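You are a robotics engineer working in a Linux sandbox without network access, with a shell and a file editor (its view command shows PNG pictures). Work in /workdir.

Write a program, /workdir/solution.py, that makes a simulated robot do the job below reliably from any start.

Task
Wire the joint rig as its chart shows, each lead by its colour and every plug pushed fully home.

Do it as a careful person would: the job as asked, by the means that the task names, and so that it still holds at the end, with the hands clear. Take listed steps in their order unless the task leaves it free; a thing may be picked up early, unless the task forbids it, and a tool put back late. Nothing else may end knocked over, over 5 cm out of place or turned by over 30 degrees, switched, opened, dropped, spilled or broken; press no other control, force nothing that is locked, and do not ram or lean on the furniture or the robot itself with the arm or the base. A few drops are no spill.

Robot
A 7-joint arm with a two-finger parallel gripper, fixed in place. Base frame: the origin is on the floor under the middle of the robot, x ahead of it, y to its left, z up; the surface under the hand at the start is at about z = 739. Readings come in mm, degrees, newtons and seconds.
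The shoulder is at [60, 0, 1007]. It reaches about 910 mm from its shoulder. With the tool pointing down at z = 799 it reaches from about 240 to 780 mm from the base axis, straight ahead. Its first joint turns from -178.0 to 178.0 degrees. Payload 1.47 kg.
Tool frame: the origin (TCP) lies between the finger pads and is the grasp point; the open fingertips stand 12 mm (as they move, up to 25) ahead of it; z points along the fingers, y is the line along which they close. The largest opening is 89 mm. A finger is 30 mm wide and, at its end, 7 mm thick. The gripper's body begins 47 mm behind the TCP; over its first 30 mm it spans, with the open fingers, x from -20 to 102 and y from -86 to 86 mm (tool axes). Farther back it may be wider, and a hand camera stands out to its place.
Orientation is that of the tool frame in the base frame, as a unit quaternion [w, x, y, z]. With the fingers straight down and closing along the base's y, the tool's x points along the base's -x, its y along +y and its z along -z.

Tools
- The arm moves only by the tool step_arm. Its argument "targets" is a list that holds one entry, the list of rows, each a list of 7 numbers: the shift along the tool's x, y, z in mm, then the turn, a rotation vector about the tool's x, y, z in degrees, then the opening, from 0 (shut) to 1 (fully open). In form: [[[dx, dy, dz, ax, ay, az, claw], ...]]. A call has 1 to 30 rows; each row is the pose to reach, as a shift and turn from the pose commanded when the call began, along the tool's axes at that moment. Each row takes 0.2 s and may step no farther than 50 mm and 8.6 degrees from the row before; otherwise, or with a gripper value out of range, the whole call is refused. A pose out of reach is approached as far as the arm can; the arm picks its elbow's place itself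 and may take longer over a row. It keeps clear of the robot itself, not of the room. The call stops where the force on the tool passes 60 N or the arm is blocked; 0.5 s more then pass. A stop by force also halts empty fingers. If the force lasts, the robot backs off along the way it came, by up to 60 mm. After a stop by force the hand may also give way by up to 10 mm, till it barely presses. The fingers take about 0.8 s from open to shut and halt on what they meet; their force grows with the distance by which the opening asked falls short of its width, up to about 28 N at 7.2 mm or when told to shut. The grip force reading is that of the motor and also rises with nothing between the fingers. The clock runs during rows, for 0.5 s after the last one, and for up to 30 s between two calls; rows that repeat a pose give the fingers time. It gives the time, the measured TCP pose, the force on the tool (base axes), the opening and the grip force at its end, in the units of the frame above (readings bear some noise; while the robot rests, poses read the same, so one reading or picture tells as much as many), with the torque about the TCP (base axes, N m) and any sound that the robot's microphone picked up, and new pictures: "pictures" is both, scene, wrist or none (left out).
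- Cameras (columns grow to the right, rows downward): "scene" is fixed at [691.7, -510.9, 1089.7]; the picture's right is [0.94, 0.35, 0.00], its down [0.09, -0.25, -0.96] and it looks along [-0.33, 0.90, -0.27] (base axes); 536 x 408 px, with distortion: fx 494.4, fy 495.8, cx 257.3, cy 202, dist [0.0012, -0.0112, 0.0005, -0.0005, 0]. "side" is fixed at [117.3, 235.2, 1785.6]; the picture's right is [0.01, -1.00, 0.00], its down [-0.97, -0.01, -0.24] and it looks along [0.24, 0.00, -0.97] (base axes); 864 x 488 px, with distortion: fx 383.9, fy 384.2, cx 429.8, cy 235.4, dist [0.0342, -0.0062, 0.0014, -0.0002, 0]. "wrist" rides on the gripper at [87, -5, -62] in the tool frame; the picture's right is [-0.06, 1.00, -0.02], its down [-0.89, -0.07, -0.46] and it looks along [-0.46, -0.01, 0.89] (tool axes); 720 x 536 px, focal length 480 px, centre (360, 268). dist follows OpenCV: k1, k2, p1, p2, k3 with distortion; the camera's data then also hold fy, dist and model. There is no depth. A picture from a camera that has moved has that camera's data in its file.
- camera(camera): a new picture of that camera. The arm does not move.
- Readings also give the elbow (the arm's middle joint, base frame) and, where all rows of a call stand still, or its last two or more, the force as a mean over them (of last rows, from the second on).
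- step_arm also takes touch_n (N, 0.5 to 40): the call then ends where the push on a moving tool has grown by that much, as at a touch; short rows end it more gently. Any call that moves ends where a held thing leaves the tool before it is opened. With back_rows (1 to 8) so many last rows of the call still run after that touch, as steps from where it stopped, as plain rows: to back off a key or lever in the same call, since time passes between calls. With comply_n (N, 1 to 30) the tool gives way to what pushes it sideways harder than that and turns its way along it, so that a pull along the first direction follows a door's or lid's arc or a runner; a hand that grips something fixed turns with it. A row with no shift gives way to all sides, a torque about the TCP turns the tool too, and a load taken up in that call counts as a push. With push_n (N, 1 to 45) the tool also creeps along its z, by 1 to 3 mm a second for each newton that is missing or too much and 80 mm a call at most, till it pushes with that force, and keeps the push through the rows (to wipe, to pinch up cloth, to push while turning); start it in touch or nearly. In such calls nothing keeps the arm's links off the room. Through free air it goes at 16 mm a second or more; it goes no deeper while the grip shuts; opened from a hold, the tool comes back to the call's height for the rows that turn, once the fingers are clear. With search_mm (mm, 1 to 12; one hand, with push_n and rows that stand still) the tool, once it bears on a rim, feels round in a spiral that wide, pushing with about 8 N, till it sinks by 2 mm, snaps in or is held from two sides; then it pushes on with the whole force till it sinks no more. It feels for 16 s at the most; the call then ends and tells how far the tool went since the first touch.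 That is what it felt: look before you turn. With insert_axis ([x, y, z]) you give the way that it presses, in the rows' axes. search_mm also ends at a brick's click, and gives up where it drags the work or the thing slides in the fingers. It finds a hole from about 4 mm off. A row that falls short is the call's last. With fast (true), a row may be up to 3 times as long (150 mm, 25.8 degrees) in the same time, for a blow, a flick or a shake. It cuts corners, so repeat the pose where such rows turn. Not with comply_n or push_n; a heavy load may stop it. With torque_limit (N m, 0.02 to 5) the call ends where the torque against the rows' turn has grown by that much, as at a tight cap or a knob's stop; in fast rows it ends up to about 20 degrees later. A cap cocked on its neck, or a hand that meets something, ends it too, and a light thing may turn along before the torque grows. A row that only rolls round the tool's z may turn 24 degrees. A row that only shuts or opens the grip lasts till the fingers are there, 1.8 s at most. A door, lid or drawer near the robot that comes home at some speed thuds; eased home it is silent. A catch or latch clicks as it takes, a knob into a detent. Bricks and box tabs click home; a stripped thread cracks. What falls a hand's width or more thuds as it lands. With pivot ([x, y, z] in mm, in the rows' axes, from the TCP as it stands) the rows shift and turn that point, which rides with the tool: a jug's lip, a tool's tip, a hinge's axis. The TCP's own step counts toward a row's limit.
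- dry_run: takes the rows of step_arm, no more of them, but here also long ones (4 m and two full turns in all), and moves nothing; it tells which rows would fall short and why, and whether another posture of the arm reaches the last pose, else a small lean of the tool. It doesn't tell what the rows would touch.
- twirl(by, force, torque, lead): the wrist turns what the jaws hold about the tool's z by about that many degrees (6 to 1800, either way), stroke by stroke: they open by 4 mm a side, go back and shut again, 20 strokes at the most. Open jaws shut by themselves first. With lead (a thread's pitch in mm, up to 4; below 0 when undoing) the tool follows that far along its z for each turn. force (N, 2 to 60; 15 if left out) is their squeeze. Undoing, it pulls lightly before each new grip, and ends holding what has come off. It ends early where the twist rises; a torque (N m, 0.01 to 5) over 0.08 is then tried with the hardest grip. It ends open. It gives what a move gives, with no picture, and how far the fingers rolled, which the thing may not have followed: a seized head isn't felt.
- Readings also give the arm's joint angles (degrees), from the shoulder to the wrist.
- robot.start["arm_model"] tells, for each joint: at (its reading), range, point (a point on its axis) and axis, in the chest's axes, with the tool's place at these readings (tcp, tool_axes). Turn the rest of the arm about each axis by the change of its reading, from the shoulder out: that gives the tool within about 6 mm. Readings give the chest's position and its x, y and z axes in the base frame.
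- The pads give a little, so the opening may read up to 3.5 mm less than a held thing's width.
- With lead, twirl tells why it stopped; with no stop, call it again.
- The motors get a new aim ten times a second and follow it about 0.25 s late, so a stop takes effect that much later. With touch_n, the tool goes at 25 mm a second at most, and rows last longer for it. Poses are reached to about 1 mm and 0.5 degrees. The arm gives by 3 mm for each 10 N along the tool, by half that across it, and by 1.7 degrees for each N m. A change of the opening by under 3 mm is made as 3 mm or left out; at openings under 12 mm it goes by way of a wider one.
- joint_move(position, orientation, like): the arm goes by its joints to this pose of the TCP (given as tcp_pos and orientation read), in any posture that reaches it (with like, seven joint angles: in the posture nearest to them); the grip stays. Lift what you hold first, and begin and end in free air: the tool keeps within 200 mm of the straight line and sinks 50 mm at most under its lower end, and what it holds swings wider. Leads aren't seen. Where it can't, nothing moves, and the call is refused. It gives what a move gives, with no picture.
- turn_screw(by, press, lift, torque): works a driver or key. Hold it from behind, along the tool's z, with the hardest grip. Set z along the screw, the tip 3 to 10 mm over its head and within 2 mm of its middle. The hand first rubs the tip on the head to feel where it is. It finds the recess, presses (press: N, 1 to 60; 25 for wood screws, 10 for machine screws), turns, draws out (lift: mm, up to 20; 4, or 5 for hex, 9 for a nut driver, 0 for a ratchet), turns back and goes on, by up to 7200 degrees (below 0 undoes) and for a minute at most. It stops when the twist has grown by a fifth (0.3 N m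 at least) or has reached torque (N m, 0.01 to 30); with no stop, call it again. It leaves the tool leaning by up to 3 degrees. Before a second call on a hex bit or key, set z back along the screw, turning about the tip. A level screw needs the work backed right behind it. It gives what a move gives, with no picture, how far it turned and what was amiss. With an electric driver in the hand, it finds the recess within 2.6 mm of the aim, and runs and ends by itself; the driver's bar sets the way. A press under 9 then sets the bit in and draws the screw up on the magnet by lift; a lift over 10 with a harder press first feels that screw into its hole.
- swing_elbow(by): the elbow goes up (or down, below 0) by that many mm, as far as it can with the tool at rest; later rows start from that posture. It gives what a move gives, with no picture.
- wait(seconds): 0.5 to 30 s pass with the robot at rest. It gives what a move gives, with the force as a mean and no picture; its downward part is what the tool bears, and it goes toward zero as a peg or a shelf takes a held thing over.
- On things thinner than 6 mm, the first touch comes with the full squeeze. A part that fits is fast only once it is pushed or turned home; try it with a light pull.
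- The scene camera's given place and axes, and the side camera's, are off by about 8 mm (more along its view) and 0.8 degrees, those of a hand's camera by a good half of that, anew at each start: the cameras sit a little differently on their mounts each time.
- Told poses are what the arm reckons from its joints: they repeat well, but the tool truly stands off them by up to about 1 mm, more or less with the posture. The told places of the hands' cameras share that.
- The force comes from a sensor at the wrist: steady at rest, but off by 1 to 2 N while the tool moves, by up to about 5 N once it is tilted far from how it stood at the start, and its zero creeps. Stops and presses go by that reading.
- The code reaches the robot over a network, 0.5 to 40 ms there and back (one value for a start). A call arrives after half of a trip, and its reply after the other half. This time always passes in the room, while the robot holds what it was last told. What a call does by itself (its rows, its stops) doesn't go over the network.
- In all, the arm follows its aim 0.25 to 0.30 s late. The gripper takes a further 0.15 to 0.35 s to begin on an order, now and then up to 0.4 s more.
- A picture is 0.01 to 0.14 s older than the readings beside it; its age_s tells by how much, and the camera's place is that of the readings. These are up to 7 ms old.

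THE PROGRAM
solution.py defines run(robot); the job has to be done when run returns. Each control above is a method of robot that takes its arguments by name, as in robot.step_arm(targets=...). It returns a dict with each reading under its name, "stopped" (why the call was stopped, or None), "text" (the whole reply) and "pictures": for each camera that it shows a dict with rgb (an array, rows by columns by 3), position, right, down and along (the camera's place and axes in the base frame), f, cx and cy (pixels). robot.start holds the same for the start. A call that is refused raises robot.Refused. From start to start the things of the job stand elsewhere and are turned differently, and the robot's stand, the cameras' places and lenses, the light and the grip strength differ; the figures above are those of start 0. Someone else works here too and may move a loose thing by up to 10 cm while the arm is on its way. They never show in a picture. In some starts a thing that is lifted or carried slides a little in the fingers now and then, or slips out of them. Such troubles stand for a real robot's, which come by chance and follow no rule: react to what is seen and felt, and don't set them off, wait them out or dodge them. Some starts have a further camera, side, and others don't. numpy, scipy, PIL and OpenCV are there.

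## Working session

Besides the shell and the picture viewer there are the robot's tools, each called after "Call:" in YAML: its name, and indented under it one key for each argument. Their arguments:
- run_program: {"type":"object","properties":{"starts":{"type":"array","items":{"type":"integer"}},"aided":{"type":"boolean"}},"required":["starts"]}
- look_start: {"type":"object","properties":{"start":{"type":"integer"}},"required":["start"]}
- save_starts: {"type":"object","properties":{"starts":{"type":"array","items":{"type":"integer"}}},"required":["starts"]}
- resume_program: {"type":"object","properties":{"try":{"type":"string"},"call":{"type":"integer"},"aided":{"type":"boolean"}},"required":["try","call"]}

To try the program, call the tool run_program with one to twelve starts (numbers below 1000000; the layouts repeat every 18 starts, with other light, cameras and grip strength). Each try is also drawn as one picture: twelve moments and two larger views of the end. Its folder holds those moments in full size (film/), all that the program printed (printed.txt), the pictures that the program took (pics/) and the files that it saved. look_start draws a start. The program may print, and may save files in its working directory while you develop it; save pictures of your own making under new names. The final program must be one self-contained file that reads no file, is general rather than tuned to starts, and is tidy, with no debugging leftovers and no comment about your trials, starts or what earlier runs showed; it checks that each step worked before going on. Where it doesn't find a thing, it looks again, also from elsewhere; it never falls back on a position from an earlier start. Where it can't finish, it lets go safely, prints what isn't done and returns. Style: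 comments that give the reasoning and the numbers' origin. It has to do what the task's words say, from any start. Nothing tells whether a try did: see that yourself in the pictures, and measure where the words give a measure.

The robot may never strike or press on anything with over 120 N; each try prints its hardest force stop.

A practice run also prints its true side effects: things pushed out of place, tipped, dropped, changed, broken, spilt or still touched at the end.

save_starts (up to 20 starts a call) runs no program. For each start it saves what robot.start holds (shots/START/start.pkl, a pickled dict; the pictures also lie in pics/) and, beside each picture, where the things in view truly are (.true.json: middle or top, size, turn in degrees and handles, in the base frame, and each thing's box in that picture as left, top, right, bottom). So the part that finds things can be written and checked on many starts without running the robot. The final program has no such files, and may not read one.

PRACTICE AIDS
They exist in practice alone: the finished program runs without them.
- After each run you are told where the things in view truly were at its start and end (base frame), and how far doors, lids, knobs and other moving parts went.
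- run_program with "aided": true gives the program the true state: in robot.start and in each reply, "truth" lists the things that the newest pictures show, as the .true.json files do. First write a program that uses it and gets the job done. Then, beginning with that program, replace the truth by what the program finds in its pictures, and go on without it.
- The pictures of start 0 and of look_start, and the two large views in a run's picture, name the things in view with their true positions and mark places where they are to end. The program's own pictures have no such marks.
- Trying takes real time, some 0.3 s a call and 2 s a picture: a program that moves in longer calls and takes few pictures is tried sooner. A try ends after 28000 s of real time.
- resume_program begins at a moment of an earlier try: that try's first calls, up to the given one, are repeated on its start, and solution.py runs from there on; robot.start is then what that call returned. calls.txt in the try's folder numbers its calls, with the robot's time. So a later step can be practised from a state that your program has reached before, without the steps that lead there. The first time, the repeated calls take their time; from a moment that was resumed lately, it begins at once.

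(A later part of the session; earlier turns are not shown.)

```bash
cd /workdir && ls && wc -l src/*.py dev.py && cat src/a_head.py src/b_arm.py
```

```text
cal2.pkl
dev.py
geo0.py
kit.py
m1.py
m2.py
mk.sh
mont.py
old
pics
runs
shots
solution.py
src
start0
t1.py
t10.py
t2.py
t3.py
t4.py
t5.py
t6.py
t7.py
t8.py
t9.py
v
xlib.py
   88 src/a_head.py
  156 src/b_arm.py
  159 src/c_view.py
   48 src/d_chart.py
  183 src/e_plugs.py
   86 src/f_grasp.py
  375 src/z_job.py
   61 dev.py
 1156 total
"""Wire the joint rig as its chart shows."""
import itertools
from collections import Counter
from dataclasses import dataclass, replace
from functools import cache, cached_property

import cv2
import numpy as np
from scipy import ndimage
from scipy.optimize import least_squares
from scipy.spatial.transform import Rotation

X, Y, Z = np.eye(3)

# The hand, from the robot's description.
FULL_OPENING = 89.0
TIP = 24.5              # fingertips ahead of the TCP at openings under 30 mm
FINGER_HALF = 15.0      # half a finger's width
ROUGH_BENCH = 739.0     # good to 10 mm; it serves for the first look only

# The make of the rig, scaled off calibrated pictures.
SOCKETS = 12            # in one row, in the order of the dots on the chart
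RING = 11.0             # middle radius of the 3 mm wide ring printed round each socket
SOCKET_HEIGHT = 40.0
MODULE_HEIGHT = 86.0
KNOB_HEIGHT = 142.0     # the knobs and the stop button stand on the modules, 30 mm or more back
CRUISE = 200.0          # TCP height at which the fingertips clear the knobs by 30 mm
BENCH_DEPTH = 285.0     # from the faces to the front edge of the bench
BODY = np.array([16.0, 8.0, 8.0])   # half sizes of a plug's body
PIN = 14.0              # the longest of the metal ends
BOOT = 13.0             # the stiff sleeve between body and cable
CABLE = 5.0
PLUG_PARTS = np.array([np.c_[-BODY, BODY], [(BODY[0], BODY[0] + PIN), (-6, 6), (-4, 4)],
                       [(-BODY[0] - BOOT, -BODY[0]), (-4.5, 4.5), (-4.5, 4.5)]])
HOVER = 70.0
SNAG = 5.0
HUES = {"orange": 24, "yellow": 52, "green": 135, "blue": 222}


class Trouble(Exception):
    """A step did not work out."""


def unit(v):
    return v / np.linalg.norm(v, axis=-1, keepdims=True)


def turn(axis, degrees):
    return Rotation.from_rotvec(np.radians(degrees) * axis).as_matrix()


def turn_between(a, b):
    """The rotation vector from orientation a to b, in a's axes and in degrees."""
    return np.degrees(Rotation.from_matrix(a.T @ b).as_rotvec())


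def wrap(degrees):
    return (degrees + 180) % 360 - 180


def ahead(heading):
    return np.array([np.cos(np.radians(heading)), np.sin(np.radians(heading)), 0.0])


def heading_of(v):
    return np.degrees(np.arctan2(v[1], v[0]))


def hand_axes(heading, tilt=0.0, roll=0.0):
    """Fingers down with the camera behind them, looking along the heading; tilt leans them forward."""
    return turn(Z, heading) @ turn(X, roll) @ turn(Y, 180 - tilt)


def block(xs, ys, zs):
    """All points with these coordinates, as a list."""
    return np.stack(np.meshgrid(xs, ys, zs), -1).reshape(-1, 3).astype(float)


def hand_parts(opening):
    """Boxes round the hand in the tool frame, as (x, y, z) ranges. The first six are the fingers."""
    gap = opening / 2
    finger = [((-15, 15), (gap, gap + 7), (12, TIP)), ((-15, 15), (gap, gap + 15), (-22, 12)),
              ((-19, 19), (gap, gap + 50), (-60, -22))]
    body = [((-24, 40), (-54, 54), (-150, -47)), ((-58, -24), (-40, 40), (-150, -79))]
    camera = [((40, 108), (-50, 50), (-90, -45))]
    return finger + [(xs, (-ys[1], -ys[0]), zs) for xs, ys, zs in finger] + body + camera


class Arm:
    """Moves the arm. Poses are in a level work frame, at first the base frame.

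    With the camera behind the fingers, the last joint works near the 10 degree gap in its range.
    So each posture lies on one `side` of the gap (-1 or 1), and is chosen here.
    """

    def __init__(self, robot):
        self.robot, self.reading = robot, robot.start
        self.origin, self.axes = np.zeros(3), np.eye(3)
        self.opening = min(FULL_OPENING, robot.start["gripper_width"])
        model, chest = robot.start["arm_model"], np.array(robot.start["chest axes"])
        self.zero = np.array(model["at"])
        self.pivots = np.array(model["point"]) @ chest + robot.start["chest position"]
        self.hinges = unit(np.array(model["axis"]) @ chest)
        self.tool = (np.array(model["tcp"]) @ chest + robot.start["chest position"],
                     (np.array(model["tool_axes"]) @ chest).T)
        # Keep 8 degrees from every stop, the elbow up and neither straight nor folded,
        # and the wrist off its singular straight position.
        low, high = np.array(model["range"]).T
        self.limits = (np.maximum(low + 8, [-135, -60, -180, 28, -70, 10, -180]),
                       np.minimum(high - 8, [135, 90, 180, 155, 70, 180, 180]))
        self.p, self.R = self.measured()
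        camera = robot.start["pictures"]["wrist"]
        self.eye, self.gaze = (camera["position"] - self.p) @ self.R, camera["along"] @ self.R

    def set_frame(self, origin, axes):
        self.origin, self.axes = origin, axes
        self.p, self.R = self.measured()

    def to_work(self, p, R):
        return (p - self.origin) @ self.axes, self.axes.T @ R

    def measured(self):
        return self.to_work(np.array(self.reading["tcp_pos"]),
                            Rotation.from_quat(np.roll(self.reading["orientation"], -1)).as_matrix())

    @property
    def joints(self):
        return np.array(self.reading["joint angles"])

    @property
    def side(self):
        return 1 if self.joints[6] > 0 else -1

    @property
    def width(self):
        return self.reading["gripper_width"]

    @property
    def shoulder(self):
        return (self.pivots[0] - self.origin) @ self.axes

    def forward(self, q):
        """The tool's pose at these joint angles, its Jacobian per degree, and the elbow's place."""
        R, shift, pivots, hinges = self.axes.T, -self.origin @ self.axes, [], []
        turns = Rotation.from_rotvec(self.hinges * np.radians(q - self.zero)[:, None]).as_matrix()
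        for step, pivot, hinge in zip(turns, self.pivots, self.hinges):
            pivots.append(R @ pivot + shift)
            hinges.append(R @ hinge)
            shift, R = shift + R @ (pivot - step @ pivot), R @ step
        p = R @ self.tool[0] + shift
        jacobian = np.radians(np.c_[np.cross(hinges, p - np.array(pivots)), hinges].T)
        return p, R @ self.tool[1], jacobian, pivots[3]

    def solve(self, p, R, seed, pull):
        """Joint angles for a pose, drawn weakly toward the seed, or None if it is out of reach."""
        def miss(q):
            at, axes, _, _ = self.forward(q)
            return np.r_[at - p, 300 * Rotation.from_matrix(axes @ R.T).as_rotvec(), pull * (q - seed)]

        def slope(q):
            return np.r_[self.forward(q)[2] * np.repeat([1, 300], 3)[:, None], np.diag(pull)]

        first = np.clip(seed, self.limits[0] + 1, self.limits[1] - 1)
        fit = least_squares(miss, first, slope, bounds=self.limits, ftol=1e-3, max_nfev=40)
        # The camera mast stands behind the base, so the elbow has to stay over or ahead of it.
        elbow = self.axes @ self.forward(fit.x)[3] + self.origin
        return fit.x if np.linalg.norm(fit.fun[:6]) < 1 and elbow[0] > -40 else None

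    def bearing(self, p):
        return heading_of(p - self.shoulder)

    def wrist_angle(self, p, R, side):
        """What the last joint would read on that side with the elbow straight up."""
        return wrap(self.bearing(p) - heading_of(-R[:, 0])) + 180 * side

    def sides(self, *poses):
        """Both sides, first the one on which these poses need the elbow swung out least."""
        return sorted((self.side, -self.side),
                      key=lambda side: max(170, *(abs(self.wrist_angle(*pose, side)) for pose in poses)))

    def posture(self, p, R, side):
        """The elbow-up posture for a pose on that side, or None."""
        wrist, bearing = self.wrist_angle(p, R, side), heading_of(self.axes @ (p - self.shoulder))
        if abs(wrist) > 225:    # swinging the elbow out makes up 60 degrees at the very most
            return None
        # The shoulder is singular upright, so start it leaning the way that the elbow must swing.
        for lean in (50 * side, 110 * side) if abs(wrist) > 165 else (0,):
            seed = np.array([bearing + lean, 25, -lean, 110, 0, 50, wrist])
            q = self.solve(p, R, seed, np.array([0, 0, 0.003, 0, 0.01, 0, 0]))
            if q is not None:
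                return q
        return None

    def fly(self, p, R, q, splits=3):
        """Go to a pose in free air by the joints, in hops near the straight line; False if refused."""
        shares = np.linspace(0, 1, 9)[:, None]
        path = self.joints + shares * (q - self.joints)
        stray = np.array([self.forward(step)[0] for step in path]) - self.p - shares * (p - self.p)
        if splits and (stray[:, 2].min() < -15 or np.abs(stray).max() > 45):
            via, axes = (self.p + p) / 2, self.forward(path[4])[1]
            between = self.solve(via, axes, path[4], np.full(7, 0.003))
            if between is not None:
                return self.fly(via, axes, between, splits - 1) and self.fly(p, R, q, splits - 1)
        try:
            self.reading = self.robot.joint_move(
                position=(self.axes @ p + self.origin).tolist(), like=q.tolist(),
                orientation=np.roll(Rotation.from_matrix(self.axes @ R).as_quat(), 1).tolist())
        except self.robot.Refused:
            return False
        self.p, self.R = self.measured()
        if self.reading["stopped"]:
            raise Trouble(self.reading["stopped"])
        return True

    def send(self, rows, **options):
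        rows = [[*map(float, row), self.opening / FULL_OPENING] for row in rows]
        self.reading = self.robot.step_arm(targets=[rows], **options)

    def line(self, p, R=None, speed=150.0, **options):
        """Go straight to a pose at that speed (mm/s); tells whether the tool got there."""
        R = self.R if R is None else R
        change = np.r_[(p - self.p) @ self.R, turn_between(self.R, R)]
        # A row lasts 0.2 s and may turn 8.6 degrees; a call holds 30 rows.
        count = int(max(np.linalg.norm(change[:3]) / (0.2 * speed), np.linalg.norm(change[3:]) / 6)) + 1
        if count > 29:
            halfway = self.R @ turn(change[3:], 0.5)
            return self.line((self.p + p) / 2, halfway, speed, **options) and self.line(p, R, speed, **options)
        self.send([change * min(1, k / count) for k in range(1, count + 2)], **options)
        at, axes = self.measured()
        there = (not self.reading["stopped"] and np.linalg.norm(at - p) < 2.5
                 and np.linalg.norm(turn_between(axes, R)) < 1.5)
        self.p, self.R = (np.array(p, float), R) if there else (at, axes)
        return there

    def jaws(self, opening):
        self.opening = float(opening)
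        self.send([np.zeros(6)])

    def picture(self):
        """A wrist picture. A picture is up to 0.14 s old, so the arm rests for a row first."""
        self.send([np.zeros(6)], pictures="wrist")
        return self.reading["pictures"]["wrist"]
```

```bash
cd /workdir && cat src/z_job.py dev.py
```

```text
class Job:
    def __init__(self, robot):
        self.arm, self.rig = Arm(robot), Rig()
        self.wiring = {}            # socket index -> colour
        self.seated = set()         # sockets whose plug is home
        self.tries = Counter()      # per colour, since one of its plugs last went in
        self.overview = []          # the sights of the last survey
        self.chance = np.random.default_rng(0)

    # Moving and looking

    def rise(self):
        if self.arm.p[2] < CRUISE - 5:
            self.arm.line(np.r_[self.arm.p[:2], CRUISE])

    def go(self, p, R, side=None):
        """Go to a pose at cruising height; one that is out of reach is drawn toward mid reach."""
        arm = self.arm
        self.rise()
        out = (p - arm.shoulder) * [1, 1, 0]
        inward = unit(out) * np.sign(520 - np.linalg.norm(out))
        for shift, side in itertools.product(range(0, 250, 25), [side] if side else arm.sides((p, R))):
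            q = arm.posture(p + shift * inward, R, side)
            if q is not None and arm.fly(p + shift * inward, R, q):
                return
        raise Trouble("a pose is out of reach")

    def look(self):
        view = View(self.arm.picture())
        self.rig.place(view)
        return view

    def look_at(self, target, height, tilt, heading=None):
        """Aim the camera at a point: with no heading, as squarely as the wrist allows on its side."""
        arm = self.arm

        def pose():
            R = hand_axes(heading, tilt)
            eye, gaze = R @ arm.eye, R @ arm.gaze
            return target + gaze * (height + eye[2] - target[2]) / gaze[2] - eye, R

        if heading is None:
            heading = 90
            while abs(arm.wrist_angle(*pose(), arm.side)) > 165:
                heading += 3 * arm.side
        self.go(*pose())
        arm.opening = FULL_OPENING
        return self.look()

    def sight(self, view, hide_seated=True):
        arm = self.arm
        solids = [arm.p + block(*part) @ arm.R.T for part in hand_parts(arm.width)[:6]]
        solids += [block((x - 50, x + 50), (-1, 110), (0, KNOB_HEIGHT))
                   for x in self.rig.marks if abs(x - view.p[0]) < 600]
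        if hide_seated:
            solids += [plug.carry(block(*np.c_[-BODY - 1, BODY + 1])) for plug in self.seated_plugs()]
        return Sight(view, solids)

    def seated_plugs(self):
        return [Plug(self.wiring[k], self.rig.sockets[k] - BODY[0] * Y, 90) for k in self.seated]

    # The rig and its chart

    def sight_rings(self, *aim):
        try:
            self.rig.add(self.look_at(*aim))
        except Trouble:     # the other standpoints make up for one that can't be reached
            return
        self.arm.set_frame(self.rig.origin, self.rig.axes)

    def find_rig(self):
        arm, rig = self.arm, self.rig
        first = arm.bearing(arm.p)
        for reach, swing in itertools.product((620, 720, 520), (0, -25, 25, -50, 50, -80, 80)):
            target = np.r_[(arm.shoulder + reach * ahead(first + swing))[:2], ROUGH_BENCH]
            self.sight_rings(target, ROUGH_BENCH + CRUISE + 20, 12, first + swing + 12 * arm.side)
            if rig.marks:
                break
        else:
            raise Trouble("the rig was not found")
        # Share of the row's length, turn of the hand and its tilt: only views from well apart
        # tell an error of the camera's mount from one of the rig's place.
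        stations = [(0.12, -15, 25), (0.12, -55, 0), (0.4, -15, 0), (0.4, -35, 22),
                    (0.65, 35, 22), (0.65, 15, 0), (0.88, 50, 0), (0.88, 15, 25)]
        for more in (0, 8, 14):
            for way, outermost in ((1, max), (-1, min))[::-arm.side]:
                count = 0
                while count < len(rig.marks) < SOCKETS:
                    count = len(rig.marks)
                    beyond = np.array([outermost(rig.marks) + 60 * way, 0, SOCKET_HEIGHT])
                    self.sight_rings(beyond, CRUISE, 18 + more)
            for share, swing, tilt in stations[::-arm.side]:
                target = rig.sockets[0] + share * (rig.sockets[-1] - rig.sockets[0])
                self.sight_rings(target, CRUISE, tilt + more, arm.bearing(target) + swing)
            if len(rig.marks) == SOCKETS:
                note('rig', (rig.mount, rig.origin, rig.axes, rig.marks), self)  # dev
                return
        raise Trouble(f"{len(rig.marks)} sockets were found, not {SOCKETS}")

    def find_wiring(self):
        """The chart is wider than one picture, so the camera pans over it from one standpoint."""
        arm, middle = self.arm, self.rig.sockets[[0, -1], 0].mean()
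        for eye in ([0, -230, 420], [-50, -190, 470], [50, -190, 380], [0, -140, 440]):
            views = {}
            for side in (arm.side, -arm.side):
                R = hand_axes(95 + 20 * side, 35)
                self.go(eye + middle * X - R @ arm.eye, R)
                views[side] = self.look()
                note('chart')  # dev
            self.wiring = read_chart(views[1], views[-1], middle) or {}
            if self.wiring:
                return
        raise Trouble("the chart could not be read")

    # Choosing the next plug

    def survey(self, wide):
        """The loose plugs, each with the sight that shows it best. A wide survey adds other views."""
        left, right = self.rig.sockets[[0, -1], 0]
        stations = [(x, -95, 330) for x in np.linspace(left + 20, right - 20, 4)]
        if wide:
            stations += [(x, y, 260) for x in np.linspace(left - 90, right + 90, 6) for y in (-30, -190)]
        stations.sort(reverse=bool(self.arm.p[0] > (left + right) / 2))
        self.overview = [self.sight(self.look_at(np.array([x, y, 0]), height, 0)) for x, y, height in stations]
        wanted = Counter(colour for k, colour in self.wiring.items() if k not in self.seated)
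        seen = [(plug, sight) for sight in self.overview for plug in sight.plugs
                if left - 300 < plug.centre[0] < right + 300]
        loose = {}
        for plug, sight in sorted(seen, key=lambda pair: -pair[0].score):
            alike = [other for other in loose if other.colour == plug.colour]
            if len(alike) < wanted[plug.colour] and all(np.linalg.norm(plug.centre - other.centre) > 12
                                                        for other in alike):
                loose[plug] = sight
        note('survey', list(loose), self)  # dev
        return loose

    def plan(self, plug, sight, others, k):
        """The best grasp that the arm can reach; one that needs no regrasp counts as 3 better."""
        arm, socket = self.arm, self.rig.sockets[k]
        others = [other for other in others + self.seated_plugs()
                  if other.colour != plug.colour or np.linalg.norm(other.centre - plug.centre) > 1]
        known, best = {}, None

        def reaches(pose, side):
            key = side, *np.round(pose[0] / 10), *np.round(pose[1].ravel(), 2)
            if key not in known:
                known[key] = arm.posture(*pose, side) is not None
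            return known[key]

        for grasp in sorted(clear_grasps(plug, sight, others), key=lambda grasp: grasp.cost):
            if best and best.cost <= grasp.cost:
                break
            home = grasp.seated(plug, socket)
            fits = grasp.on_body and grasp.facing > 0 and clearance(home, 27, []) > 0
            for side in arm.sides(grasp.pose, home):
                direct = fits and reaches(home, side)
                cost = grasp.cost + 3 * (not direct)
                if (best is None or cost < best.cost) and reaches(grasp.pose, side):
                    best = replace(grasp, cost=cost, side=side, direct=direct)
        return best

    def choose(self, loose):
        """The plug and socket to do next, so that the plugs that are left stay easy to get at."""
        sockets, options = self.rig.sockets, []
        for (plug, sight), (k, colour) in itertools.product(loose.items(), self.wiring.items()):
            if colour != plug.colour or k in self.seated:
                continue
            others = [other for other in loose if other is not plug]
            # A seated plug and its cable overhang the bench for about 100 mm.
            cost = 3 * sum(abs(other.centre[0] - sockets[k, 0]) < 35 and other.centre[1] > -110 for other in others)
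            cost += 1.5 * self.tries[colour] - 1
            for mate in (other for other in others if other.colour == colour):
                # A lead whose ends pass each other gets a loop that twists it. So the left end goes
                # to the left socket, and the end that moves away from the other goes first.
                twin, = (j for j in self.wiring if j != k and self.wiring[j] == colour)
                way = np.sign(k - twin)
                rightward = np.cross(ahead(plug.heading) + ahead(mate.heading), Z)
                cost += 1 + 6 * (way * (plug.centre - mate.centre) @ rightward < 0)
                cost += np.clip(way * (mate.centre[0] - sockets[k, 0]) / 40 + 0.5, 0, 3)
            options.append((cost, plug, k, sight, others))
        best = None
        for cost, plug, k, sight, others in sorted(options, key=lambda option: option[0]):
            if best is None or cost < best[0]:
                grasp = self.plan(plug, sight, others, k)
                if grasp and (best is None or cost + grasp.cost < best[0]):
                    best = cost + grasp.cost, plug, k, grasp
        return best and best[1:]

    # Handling a plug

    def locate(self, plug, aside, above):
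        """Find the plug again in the sight from above; the one from aside gives its height."""
        def off_ray(other, sight, point):
            return np.linalg.norm(np.cross(unit(other.centre - sight.view.p), point - sight.view.p))

        alike = [other for other in above.plugs if other.colour == plug.colour]
        near = min(alike, key=lambda other: off_ray(other, above, plug.centre), default=None)
        if near is None or off_ray(near, above, plug.centre) > 45:
            raise Trouble(f"the {plug.colour} plug is no longer where it was")
        rest = [other for other in above.plugs if other is not near]
        ray = near.centre - above.view.p
        places = [near.centre + ray * rise / ray[2] for rise in range(60)]
        pairs = [(off_ray(other, aside, at) + 0.05 * at[2], at, other) for other in aside.plugs for at in places
                 if other.colour == plug.colour and abs(wrap(other.heading - near.heading)) < 35]
        if pairs:
            _, at, other = min(pairs, key=lambda pair: pair[0])
            fine = fit_plug(replace(near, centre=at, covered=min(near.covered, other.covered)),
                            [aside, above], (6, 6, 6, 15, 10))
            # Two views give the height to about 1.5 mm and the pitch to 3 degrees.
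            if fine.score > 0.5 and (fine.centre[2] > BODY[2] + 2 or abs(fine.pitch) > 6):
                return fine, rest
            near = replace(near, covered=fine.covered)
        return near, rest

    def close_in(self, plug, k, grasp):
        """Hover over the plug, look again and settle on a grasp; gives the plug as found, and that."""
        arm = self.arm
        for _ in range(3):
            p, R = grasp.pose
            # Step aside the way that eases the wrist.
            aside = 100 * R[:, 1] * np.sign(R[:, 1] @ ahead(arm.bearing(p) - 90 * grasp.side))
            self.go(np.r_[(p + aside)[:2], CRUISE], R, grasp.side)
            arm.opening = 45
            first = self.sight(self.look())
            self.go(np.r_[p[:2], CRUISE], R, grasp.side)
            self.move(p + HOVER * Z, R)
            second = self.sight(self.look())
            plug, others = self.locate(plug, first, second)
            grasp = self.plan(plug, second, others, k)
            note('hover', (plug, grasp), self)  # dev
            if grasp is None:
                raise Trouble(f"there is no room to take the {plug.colour} plug")
            if (grasp.side == arm.side and np.linalg.norm((grasp.pose[0] - p)[:2]) < 25
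                    and np.linalg.norm(turn_between(R, grasp.pose[1])) < 20):
                return plug, grasp
        raise Trouble(f"no grasp of the {plug.colour} plug held up")

    def move(self, p, R, **options):
        """Go straight to a pose in free air; if the arm's own choice of elbow falls short, set it."""
        arm = self.arm
        if arm.line(p, R, **options):
            return
        if arm.reading["stopped"]:
            raise Trouble(arm.reading["stopped"])
        note('short', (p, R), self)  # dev
        q = arm.posture(p, R, arm.side)
        if q is None or not arm.fly(p, R, q):
            raise Trouble("a pose is out of reach")

    def lower(self, p, R):
        """Go down to a pose, or till the fingers just touch something."""
        if not self.arm.line(p, R, speed=20, touch_n=3):
            self.arm.line(np.r_[p[:2], self.arm.p[2] + 0.8], R)

    def take(self, grasp):
        arm, (p, R) = self.arm, grasp.pose
        arm.opening = grasp.opening
        self.move(p + (HOVER - 15) * Z, R)
        self.lower(p, R)
        # Fingers that stand on a cable still get the upper half of a body.
        if arm.p[2] - p[2] > (CABLE + 2.5 if grasp.on_body else 3):
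            raise Trouble("something is under the fingers")
        arm.jaws(0)
        if grasp.on_body and arm.width > 2 * BODY[1] + 1.2 and arm.p[2] - p[2] < CABLE - 1:
            arm.jaws(grasp.opening)     # a cable came between: shut above it
            arm.line(p + (CABLE + 0.5) * Z)
            arm.jaws(0)
        note('took', grasp, self)  # dev
        if not (abs(arm.width - 2 * BODY[1]) < 1.5 if grasp.on_body else 1.5 < arm.width < 12):
            raise Trouble(f"the fingers shut to {arm.width:.1f} mm")

    def carry(self, p, R, stand):
        """Take what is held to a pose; `stand` is the TCP's height when that rests on the bench."""
        arm = self.arm
        low, high = sorted((arm.p[0], p[0]))
        crossing = any(low - 30 < self.rig.sockets[k, 0] < high + 30 for k in self.seated)
        height = stand + (SOCKET_HEIGHT + BODY[2] + 7 if crossing else SOCKET_HEIGHT - BODY[2])
        # The more the hand is turned from square, the farther it sticks out toward the modules.
        askew = max(abs(wrap(heading_of(-axes[:, 0]) - 90)) for axes in (arm.R, R))
        lane = -55 - 0.7 * min(askew, 100)
        way = [(np.r_[arm.p[:2], height], arm.R), (np.r_[arm.p[0], min(arm.p[1], lane), height], arm.R),
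               (np.r_[p[0], min(p[1], lane), height], R), (np.r_[p[:2], max(p[2], stand + 15)], R)]
        for at, axes in way:
            if np.linalg.norm(at - arm.p) > 0.5 or np.linalg.norm(turn_between(arm.R, axes)) > 0.5:
                self.move(at, axes, speed=25, touch_n=SNAG)

    def set_down(self, plug, k, grasp, stand):
        """Lay the held plug on a clear patch near its socket, pointing at the rig if the wrist allows."""
        arm, socket = self.arm, self.rig.sockets[k]
        grid = np.stack(np.meshgrid(socket[0] + np.arange(-300, 300, 4.0), np.arange(-260, -30, 4.0), 3), -1)[:, :, 0]
        taken = sum(sight.view.sample(sight.clutter(plug), grid) for sight in self.overview) > 0.3
        room = ndimage.minimum_filter1d(4 * ndimage.distance_transform_edt(~taken), 9, axis=0)
        costs = (np.linalg.norm(grid - [socket[0], -130, 3], axis=-1) / 10 - np.minimum(room, 26)
                 + 99 * (np.abs(grid[..., 1] + 150) > 50))
        for index in np.argsort(costs, axis=None)[:2000:100]:
            for share in np.linspace(0, 1, 8):
                heading = 90 + share * wrap(grasp.heading - 90 * (2 - grasp.facing))
                reach = np.linalg.norm((plug.centre - grasp.spot)[:2])
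                p, R = replace(grasp, spot=grid.reshape(-1, 3)[index] - reach * ahead(heading),
                               heading=heading + 90 * (1 - grasp.facing)).pose
                p[2] = stand
                if arm.posture(p + 40 * Z, R, arm.side) is not None:
                    self.carry(p, R, stand)
                    return self.lower(p, R)
        raise Trouble("there is nowhere to lay the plug")

    def push(self, home):
        """Feel for the hole and push the held plug home; tells whether it went in."""
        arm = self.arm
        for force, search in ((25, 4), (40, 8)):
            arm.send(np.zeros((4, 6)), push_n=force, search_mm=search, insert_axis=(Y @ arm.R).tolist())
            arm.p, arm.R = arm.measured()
            note('push', home, self)  # dev
            if "snap" in str(arm.reading.get("heard")):
                return True
            if arm.width < 2 * BODY[1] - 3:
                raise Trouble("the plug slipped out")
            arm.line(arm.p - (arm.p[1] - home[0][1] + PIN + 4) * Y, speed=25)
            arm.line(home[0] - (PIN + 4) * Y, home[1], speed=25)
        return False

    def let_go(self):
        self.arm.jaws(max(self.arm.opening, min(self.arm.width + 10, FULL_OPENING)))
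        self.rise()

    def wire(self, plug, k, grasp):
        """Plug it in, or if that can't be done from where it lies, move it to a better place."""
        arm = self.arm
        plug, grasp = self.close_in(plug, k, grasp)
        self.take(grasp)
        start = arm.p, arm.R
        stand = arm.p[2] - (plug.centre[2] - BODY[2]) * grasp.on_body
        if grasp.direct:
            home = grasp.seated(plug, self.rig.sockets[k], arm.measured()[0])
            self.carry(home[0] - (PIN + 5) * Y, home[1], stand)
            if self.push(home):
                self.seated.add(k)
                self.tries[plug.colour] = 0
                return
        elif not grasp.on_body and ahead(plug.heading)[1] > 0:
            # Draw the plug out from under whatever lies on it before lifting.
            self.move(start[0] - 35 * grasp.facing * ahead(grasp.heading) + 6 * Z, start[1], speed=25, touch_n=SNAG)
        self.set_down(plug, k, grasp, stand)

    def inspect(self, sockets):
        """Look at these sockets from nearly above, and keep as seated those whose plug is home."""
        for k in sorted(sockets, reverse=self.arm.side > 0):
            socket = self.rig.sockets[k]
            gap = self.sight(self.look_at(socket + 25 * Y, CRUISE, 0), hide_seated=False).gap(self.wiring[k], socket)
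            note('gap', (k, gap), self)  # dev

    def run(self):
        self.find_rig()
        self.find_wiring()
        for _ in range(30):
            if len(self.seated) == len(self.wiring):
                self.inspect(self.wiring)
                break
            try:
                choice = self.choose(self.survey(False)) or self.choose(self.survey(True))
                if choice is None:
                    break
                note('choice', choice, self)  # dev
                self.tries[choice[0].colour] += 1
                if self.tries[choice[0].colour] > 4: break  # dev
                self.wire(*choice)
            except Trouble as trouble:
                print(f"Trying again: {trouble}")
            self.let_go()


def run(robot):
    job = Job(robot)
    job.run()
    note('end', None, job)  # dev


# ---- development harness ----
import pickle as _pickle, time as _time, traceback as _tb
class _Spy:
    def __init__(s, robot):
        s._r = robot; s.start = robot.start; s.Refused = robot.Refused; s.log = [('start', {}, s._slim(robot.start))]; s.n = 0; s.t = 0; s.truth = robot.start.get('truth')
    def _slim(s, r):
        r = dict(r)
        r['pictures'] = {c: {k: (cv2.imencode('.png', v)[1].tobytes() if k == 'rgb' else v) for k, v in p.items()} for c, p in r.get('pictures', {}).items() if c == 'wrist'}
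        return r
    def __getattr__(s, name):
        def call(**kw):
            s.n += 1
            try:
                r = getattr(s._r, name)(**kw)
            except s._r.Refused as e:
                s.log.append((name, kw, {'refused': str(e)})); print('REFUSED', s.n, name, e); raise
            s.log.append((name, kw, s._slim(r)))
            s.t = r.get('time', s.t)
            if r.get('truth'): s.truth = r['truth']
            if r.get('heard') and 'snap' not in str(r['heard']): print('   heard', r['heard'], 'call', s.n)
            return r
        return call
_out = open('trace.txt', 'w')
def _say(*a):
    print('%4d %5.0fs' % (SPY.n, SPY.t), *a, file=_out, flush=True)
_print = print
def print(*a, **k):
    _print(*a, **k)
    if 'file' not in k: _say('##', *a)
def _f(v): return '(' + ' '.join('%.1f' % x for x in v) + ')'
def _pl(p, job): return '%s %s h%.0f p%.0f s%.2f c%.2f' % (p.colour, _f(p.centre - [min(job.rig.marks), 0, 0]), p.heading, p.pitch, p.score, p.covered)
def _gr(g): return 'None' if g is None else '%s h%.0f t%.0f o%.0f f%d side%d cost%.1f %s' % ('body' if g.on_body else 'CABLE', g.heading, g.tilt, g.opening, g.facing, g.side, g.cost, 'direct' if g.direct else 'RELOCATE')
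def _plain(d):
    if isinstance(d, (Plug, Grasp)): return dict(vars(d))
    if isinstance(d, (list, tuple)): return [_plain(x) for x in d]
    return d
def note(tag, data=None, job=None):
    SPY.log.append(('note', tag, _plain(data)))
    if tag == 'rig': _say('rig shoulder', _f(job.arm.shoulder - job.rig.sockets[0]), 'yaw %.0f scatter %.2f' % (heading_of(job.rig.axes[:, 1]), job.rig.scatter))
    if tag == 'survey': _say('survey', len(data), 'of', len(job.wiring) - len(job.seated), 'log', len(SPY.log))
    if tag == 'choice': _say('choice', _pl(data[0], job), '->', data[1], _gr(data[2]))
    if tag == 'hover': _say('  hover', _pl(data[0], job), _gr(data[1]))
    if tag == 'took': _say('  took w%.1f dz%.1f' % (job.arm.width, job.arm.p[2] - data.pose[0][2]))
    if tag == 'short': _say('  SHORT', _f(job.arm.p - data[0]), _f(turn_between(job.arm.R, data[1])), job.arm.joints)
    if tag == 'push': _say('  push', _f(job.arm.p - data[0]), job.arm.reading.get('heard'), str(job.arm.reading['stopped'])[:(0 if 'snap' in str(job.arm.reading.get('heard')) else 200)])
    if tag == 'gap': _say('gap', *data)
    if tag == 'say': _say(data)
    if tag == 'end': print('END seated', sorted(job.seated))
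_run = run
def run(robot):
    global SPY
    SPY = _Spy(robot); t0 = _time.time(); c0 = _time.process_time()
    try:
        _run(SPY)
    except Exception:
        print('CRASH', _tb.format_exc())
    finally:
        _pickle.dump(SPY.log, open('log.pkl', 'wb'))
        print('real %.0f s, cpu %.0f s, calls %d' % (_time.time() - t0, _time.process_time() - c0, SPY.n))
```

```bash
cd /workdir && cat src/c_view.py src/d_chart.py
```

```text
class View:
    """A wrist picture together with where the camera stood, in the work frame."""

    def __init__(self, picture):
        self.rgb, self.f = picture["rgb"], picture["f"]
        self.centre = np.array([picture["cx"], picture["cy"]])
        self.grey = cv2.cvtColor(self.rgb, cv2.COLOR_RGB2GRAY).astype(np.float32)
        axes = np.column_stack([picture["right"], picture["down"], picture["along"]])
        self.told = np.array(picture["position"], float), Rotation.from_matrix(axes).as_matrix()
        self.p, self.R = self.told

    def place(self, mount, origin, axes):
        """Apply the camera's mounting error (shift in mm, turn in degrees) and a work frame."""
        p, R = self.told
        self.p, self.R = (p + R @ mount[:3] - origin) @ axes, axes.T @ R @ turn(mount[3:], 1)

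    def pixels(self, points):
        local = (points - self.p) @ self.R
        return self.centre + self.f * local[..., :2] / np.maximum(local[..., 2:], 1)

    def rays(self, pixels):
        flat = (np.asarray(pixels) - self.centre) / self.f
        return unit(np.concatenate([flat, np.ones_like(flat[..., :1])], -1) @ self.R.T)

    def meet(self, pixels, point, normal):
        """Where the pixels' rays meet a plane."""
        rays = self.rays(pixels)
        return self.p + rays * (((point - self.p) @ normal) / (rays @ normal))[..., None]

    def sample(self, image, points, outside=0):
        """The image's values at a two-dimensional array of points in space."""
        pixels = np.clip(self.pixels(points), -9, 9999).astype(np.float32)
        return cv2.remap(image, pixels, None, cv2.INTER_LINEAR, borderValue=outside)


def ring_outlines(view):
    """Light or dark blobs with a hole and an elliptic outline: (ray, distance if a ring, sign)."""
    level = np.log(cv2.GaussianBlur(view.grey, (0, 0), 0.7) + 10)
    level -= cv2.GaussianBlur(level, (0, 0), 6)
    found = []
    for sign, contrast in itertools.product((1, -1), (0.1, 0.04, 0.2)):
        outlines, tree = cv2.findContours((sign * level > contrast).astype(np.uint8),
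                                          cv2.RETR_CCOMP, cv2.CHAIN_APPROX_NONE)
        for k, outline in enumerate(outlines):
            if tree[0, k, 2] < 0 or not 40 < len(outline) < 400:
                continue
            # Seen along its own ray, a circle's long axis is its true diameter.
            rays = view.rays(outline[:, 0])
            ray = unit(rays.mean(0))
            across = np.linalg.svd(ray[None])[2][1:]
            flat = (view.f * (rays @ across.T) / (rays @ ray)[:, None]).astype(np.float32)
            middle, size, angle = cv2.fitEllipse(flat)
            radii = np.linalg.norm((flat - middle) @ turn(Z, angle)[:2, :2] / size, axis=1)
            distance = view.f * 2 * (RING + 1.5) / max(size)
            known = any(ray @ r > 0.9999 and abs(distance / d - 1) < 0.15 and sign == s for r, d, s in found)
            if radii.std() * min(size) < 0.55 and not known:
                found.append((ray, distance, sign))
    return found


def measure_ring(view, centre, normal, sign):
    """Centre a ring by its two edges on 48 spokes: (pixel, distance by its size), or None."""
    angles, radii = np.linspace(0, 2 * np.pi, 48, endpoint=False), np.arange(7.2, 15.5, 0.1)
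    terms = np.c_[np.ones(48), np.cos(angles), np.sin(angles)]
    plane = np.array([np.cross(normal, Z), Z])
    for _ in range(4):
        spokes = sign * view.sample(view.grey, centre + (terms[:, 1:] @ plane)[:, None] * radii[:, None])
        slope = ndimage.gaussian_filter1d(spokes, 4, axis=1, order=1, mode="nearest")
        inner, outer = radii[slope.argmax(1)], radii[slope.argmin(1)]
        middle, weight = (inner + outer) / 2, np.ones(48)
        for _ in range(5):
            fit = np.linalg.lstsq(terms * weight[:, None], middle * weight, rcond=None)[0]
            miss = np.abs(middle - terms @ fit)
            weight = 1 / (1 + (miss / 0.4) ** 2)
        centre = view.p + (centre + fit[1:] @ plane - view.p) * RING / np.clip(fit[0], 9, 13)
    if np.mean((miss < 0.45) & (np.abs(outer - inner - 3.2) < 1.6)) > 0.8 and abs(fit[0] - RING) < 0.2:
        return view.pixels(centre), np.linalg.norm(centre - view.p)
    return None


class Rig:
    """The row of sockets and the wrist camera's mounting error, fitted to all rings seen so far.

    Its frame has x along the row, y into the modules' faces and z up from the bench.
    """

    def __init__(self):
        self.mount, self.origin, self.axes = np.zeros(6), np.zeros(3), np.eye(3)
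        self.marks = []         # each socket's x
        self.sightings = {}     # view -> index into marks -> (pixel, distance)

    @property
    def sockets(self):
        return np.array([[x, 0, SOCKET_HEIGHT] for x in sorted(self.marks)])

    def place(self, view):
        view.place(self.mount, self.origin, self.axes)

    def first_row(self, view):
        """Take up the frame of the longest level row of at least three rings in the picture."""
        outlines, best = ring_outlines(view), 2
        for (a, far_a, _), (b, far_b, _) in itertools.combinations(outlines, 2):
            drop = (a[2] * far_a + b[2] * far_b) / 2
            if abs(view.p[2] + drop - ROUGH_BENCH - SOCKET_HEIGHT) > 50:
                continue
            point = view.p + a * drop / a[2]
            normal = np.cross(Z, unit(a / a[2] - b / b[2]))
            normal *= np.sign(normal @ a)
            level = [(view.p + ray * drop / ray[2], sign) for ray, _, sign in outlines]
            rings = [measure_ring(view, at, normal, sign) for at, sign in level if abs((at - point) @ normal) < 4]
            row = [view.p + view.rays(pixel) * distance for pixel, distance in filter(None, rings)]
            if len(row) > best:
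                best, self.origin = len(row), np.mean(row, 0) - SOCKET_HEIGHT * Z
                self.axes = np.column_stack([np.cross(normal, Z), normal, Z])
        return best > 2

    def add(self, view):
        """Take in a picture's rings. It takes a few rounds, as a better frame brings out more."""
        if not self.marks and not self.first_row(view):
            return
        for _ in range(3):
            self.place(view)
            found = {}
            for ray, distance, sign in ring_outlines(view):
                at = view.p - ray * view.p[1] / ray[1]
                if abs(at[2] - SOCKET_HEIGHT) > 25 or abs(np.linalg.norm(at - view.p) / distance - 1) > 0.2:
                    continue
                ring = measure_ring(view, at, Y, sign)
                if ring:
                    # Sockets are over 50 mm apart, so a ring within 25 mm of a mark is that socket.
                    if all(abs(x - at[0]) > 25 for x in self.marks):
                        self.marks.append(at[0])
                    found[np.argmin(np.abs(np.array(self.marks) - at[0]))] = ring
            if len(found) <= len(self.sightings.get(view, ())):
                break
            self.sightings[view] = found
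            self.adjust()

    def adjust(self):
        """Bundle adjustment. The mount is held to the stated error of about 5 mm and 0.5 degrees."""
        def unpack(x):
            return x[:6], self.origin + self.axes @ [0, x[6], x[7]], self.axes @ turn(Z, x[8]), list(x[9:])

        def miss(x):
            *frame, marks = unpack(x)
            misses = [x[:3] / 5, x[3:6] / 0.5]
            for view, rings in self.sightings.items():
                view.place(*frame)
                for index, (pixel, distance) in rings.items():
                    at = np.array([marks[index], 0, SOCKET_HEIGHT])
                    misses.append(np.r_[(view.pixels(at) - pixel) / 0.5,
                                        (np.linalg.norm(at - view.p) / distance - 1) / 0.02])
            return np.concatenate(misses)

        fit = least_squares(miss, np.r_[self.mount, 0, 0, 0, self.marks], loss="soft_l1", f_scale=2, ftol=1e-5)
        self.scatter = np.sqrt(np.mean(miss(fit.x) ** 2))
        self.mount, self.origin, self.axes, self.marks = unpack(fit.x)


def colour_strengths(balanced, shade):
    """How strongly each pixel shows each lead's colour; from 1 on it counts as that colour.

    `balanced` is RGB over that of the grey ground, `shade` brightness over that of the ground
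    nearby. The leads' saturation is over 0.4 and the ground's under 0.1; even where its gloss
    mirrors a lamp, black is under 0.62 of the ground.
    """
    hue = cv2.cvtColor(balanced.astype(np.float32), cv2.COLOR_RGB2HSV)[..., 0]
    vivid = np.ptp(balanced, axis=-1) / (balanced.max(-1) + 0.1) / 0.27
    nearest = np.argmin([np.abs(wrap(hue - own)) for own in HUES.values()], axis=0)
    strengths = {colour: vivid * (nearest == k) for k, colour in enumerate(HUES)}
    strengths["black"] = np.log(np.clip(shade, 0.1, 1)) / np.log(0.62) * (vivid < 0.8)
    return {colour: strength.astype(np.float32) for colour, strength in strengths.items()}


def read_chart(left, right, middle):
    """The chart's wiring as socket index -> colour, or None if it does not read consistently.

    The two views share one standpoint, so they join up on any plane. The plane used is roughly
    that of the board, which leans back behind the rig, at 1 mm a pixel.
    """
    plane = ([middle, 225, 240] + np.arange(-380, 380)[:, None] * X
             + np.arange(150, -150, -1)[:, None, None] * (turn(X, -27) @ Z))
    halves = [view.sample(view.rgb, half) for view, half in zip((left, right), np.split(plane, 2, axis=1))]
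    papers = [np.median(paper, (0, 1)) for paper in (halves[0][100:250, -200:], halves[1][100:250, :200])]
    sheet = cv2.GaussianBlur(np.hstack([half / paper for half, paper in zip(halves, papers)]), (0, 0), 1)

    # A socket is a 15 mm dot with bare paper to either side. Lines and letters are under 9 mm wide.
    ink = (1 - sheet.min(-1)).astype(np.float32)
    solid = cv2.erode(ink, cv2.getStructuringElement(cv2.MORPH_ELLIPSE, (11, 11)))
    beside = np.max([np.roll(ink, shift, axis=1) for shift in (-15, -11, 11, 15)], axis=0)
    is_dot = (solid - np.abs(beside) > 0.3) & (np.roll(ink, 11, axis=0) < 0.3)
    dots = cv2.connectedComponentsWithStats(cv2.dilate(is_dot.astype(np.uint8), np.ones((5, 5))))[3][1:]
    row = max((dots[np.abs(dots[:, 1] - y) < 6] for y in dots[:, 1]), key=len, default=[])
    if len(row) != SOCKETS:
        return None

    # Each lead is a line of its own colour that leaves both its dots downward.
    wiring = {}
    for colour, strength in colour_strengths(sheet, sheet.max(-1)).items():
        ends = [k for k, (x, y) in enumerate(sorted(row.round().astype(int).tolist()))
                if np.median(strength[y + 18:y + 38, x - 1:x + 2]) > 1]
        if len(ends) != 2:
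            return None
        wiring.update(dict.fromkeys(ends, colour))
    return wiring
```

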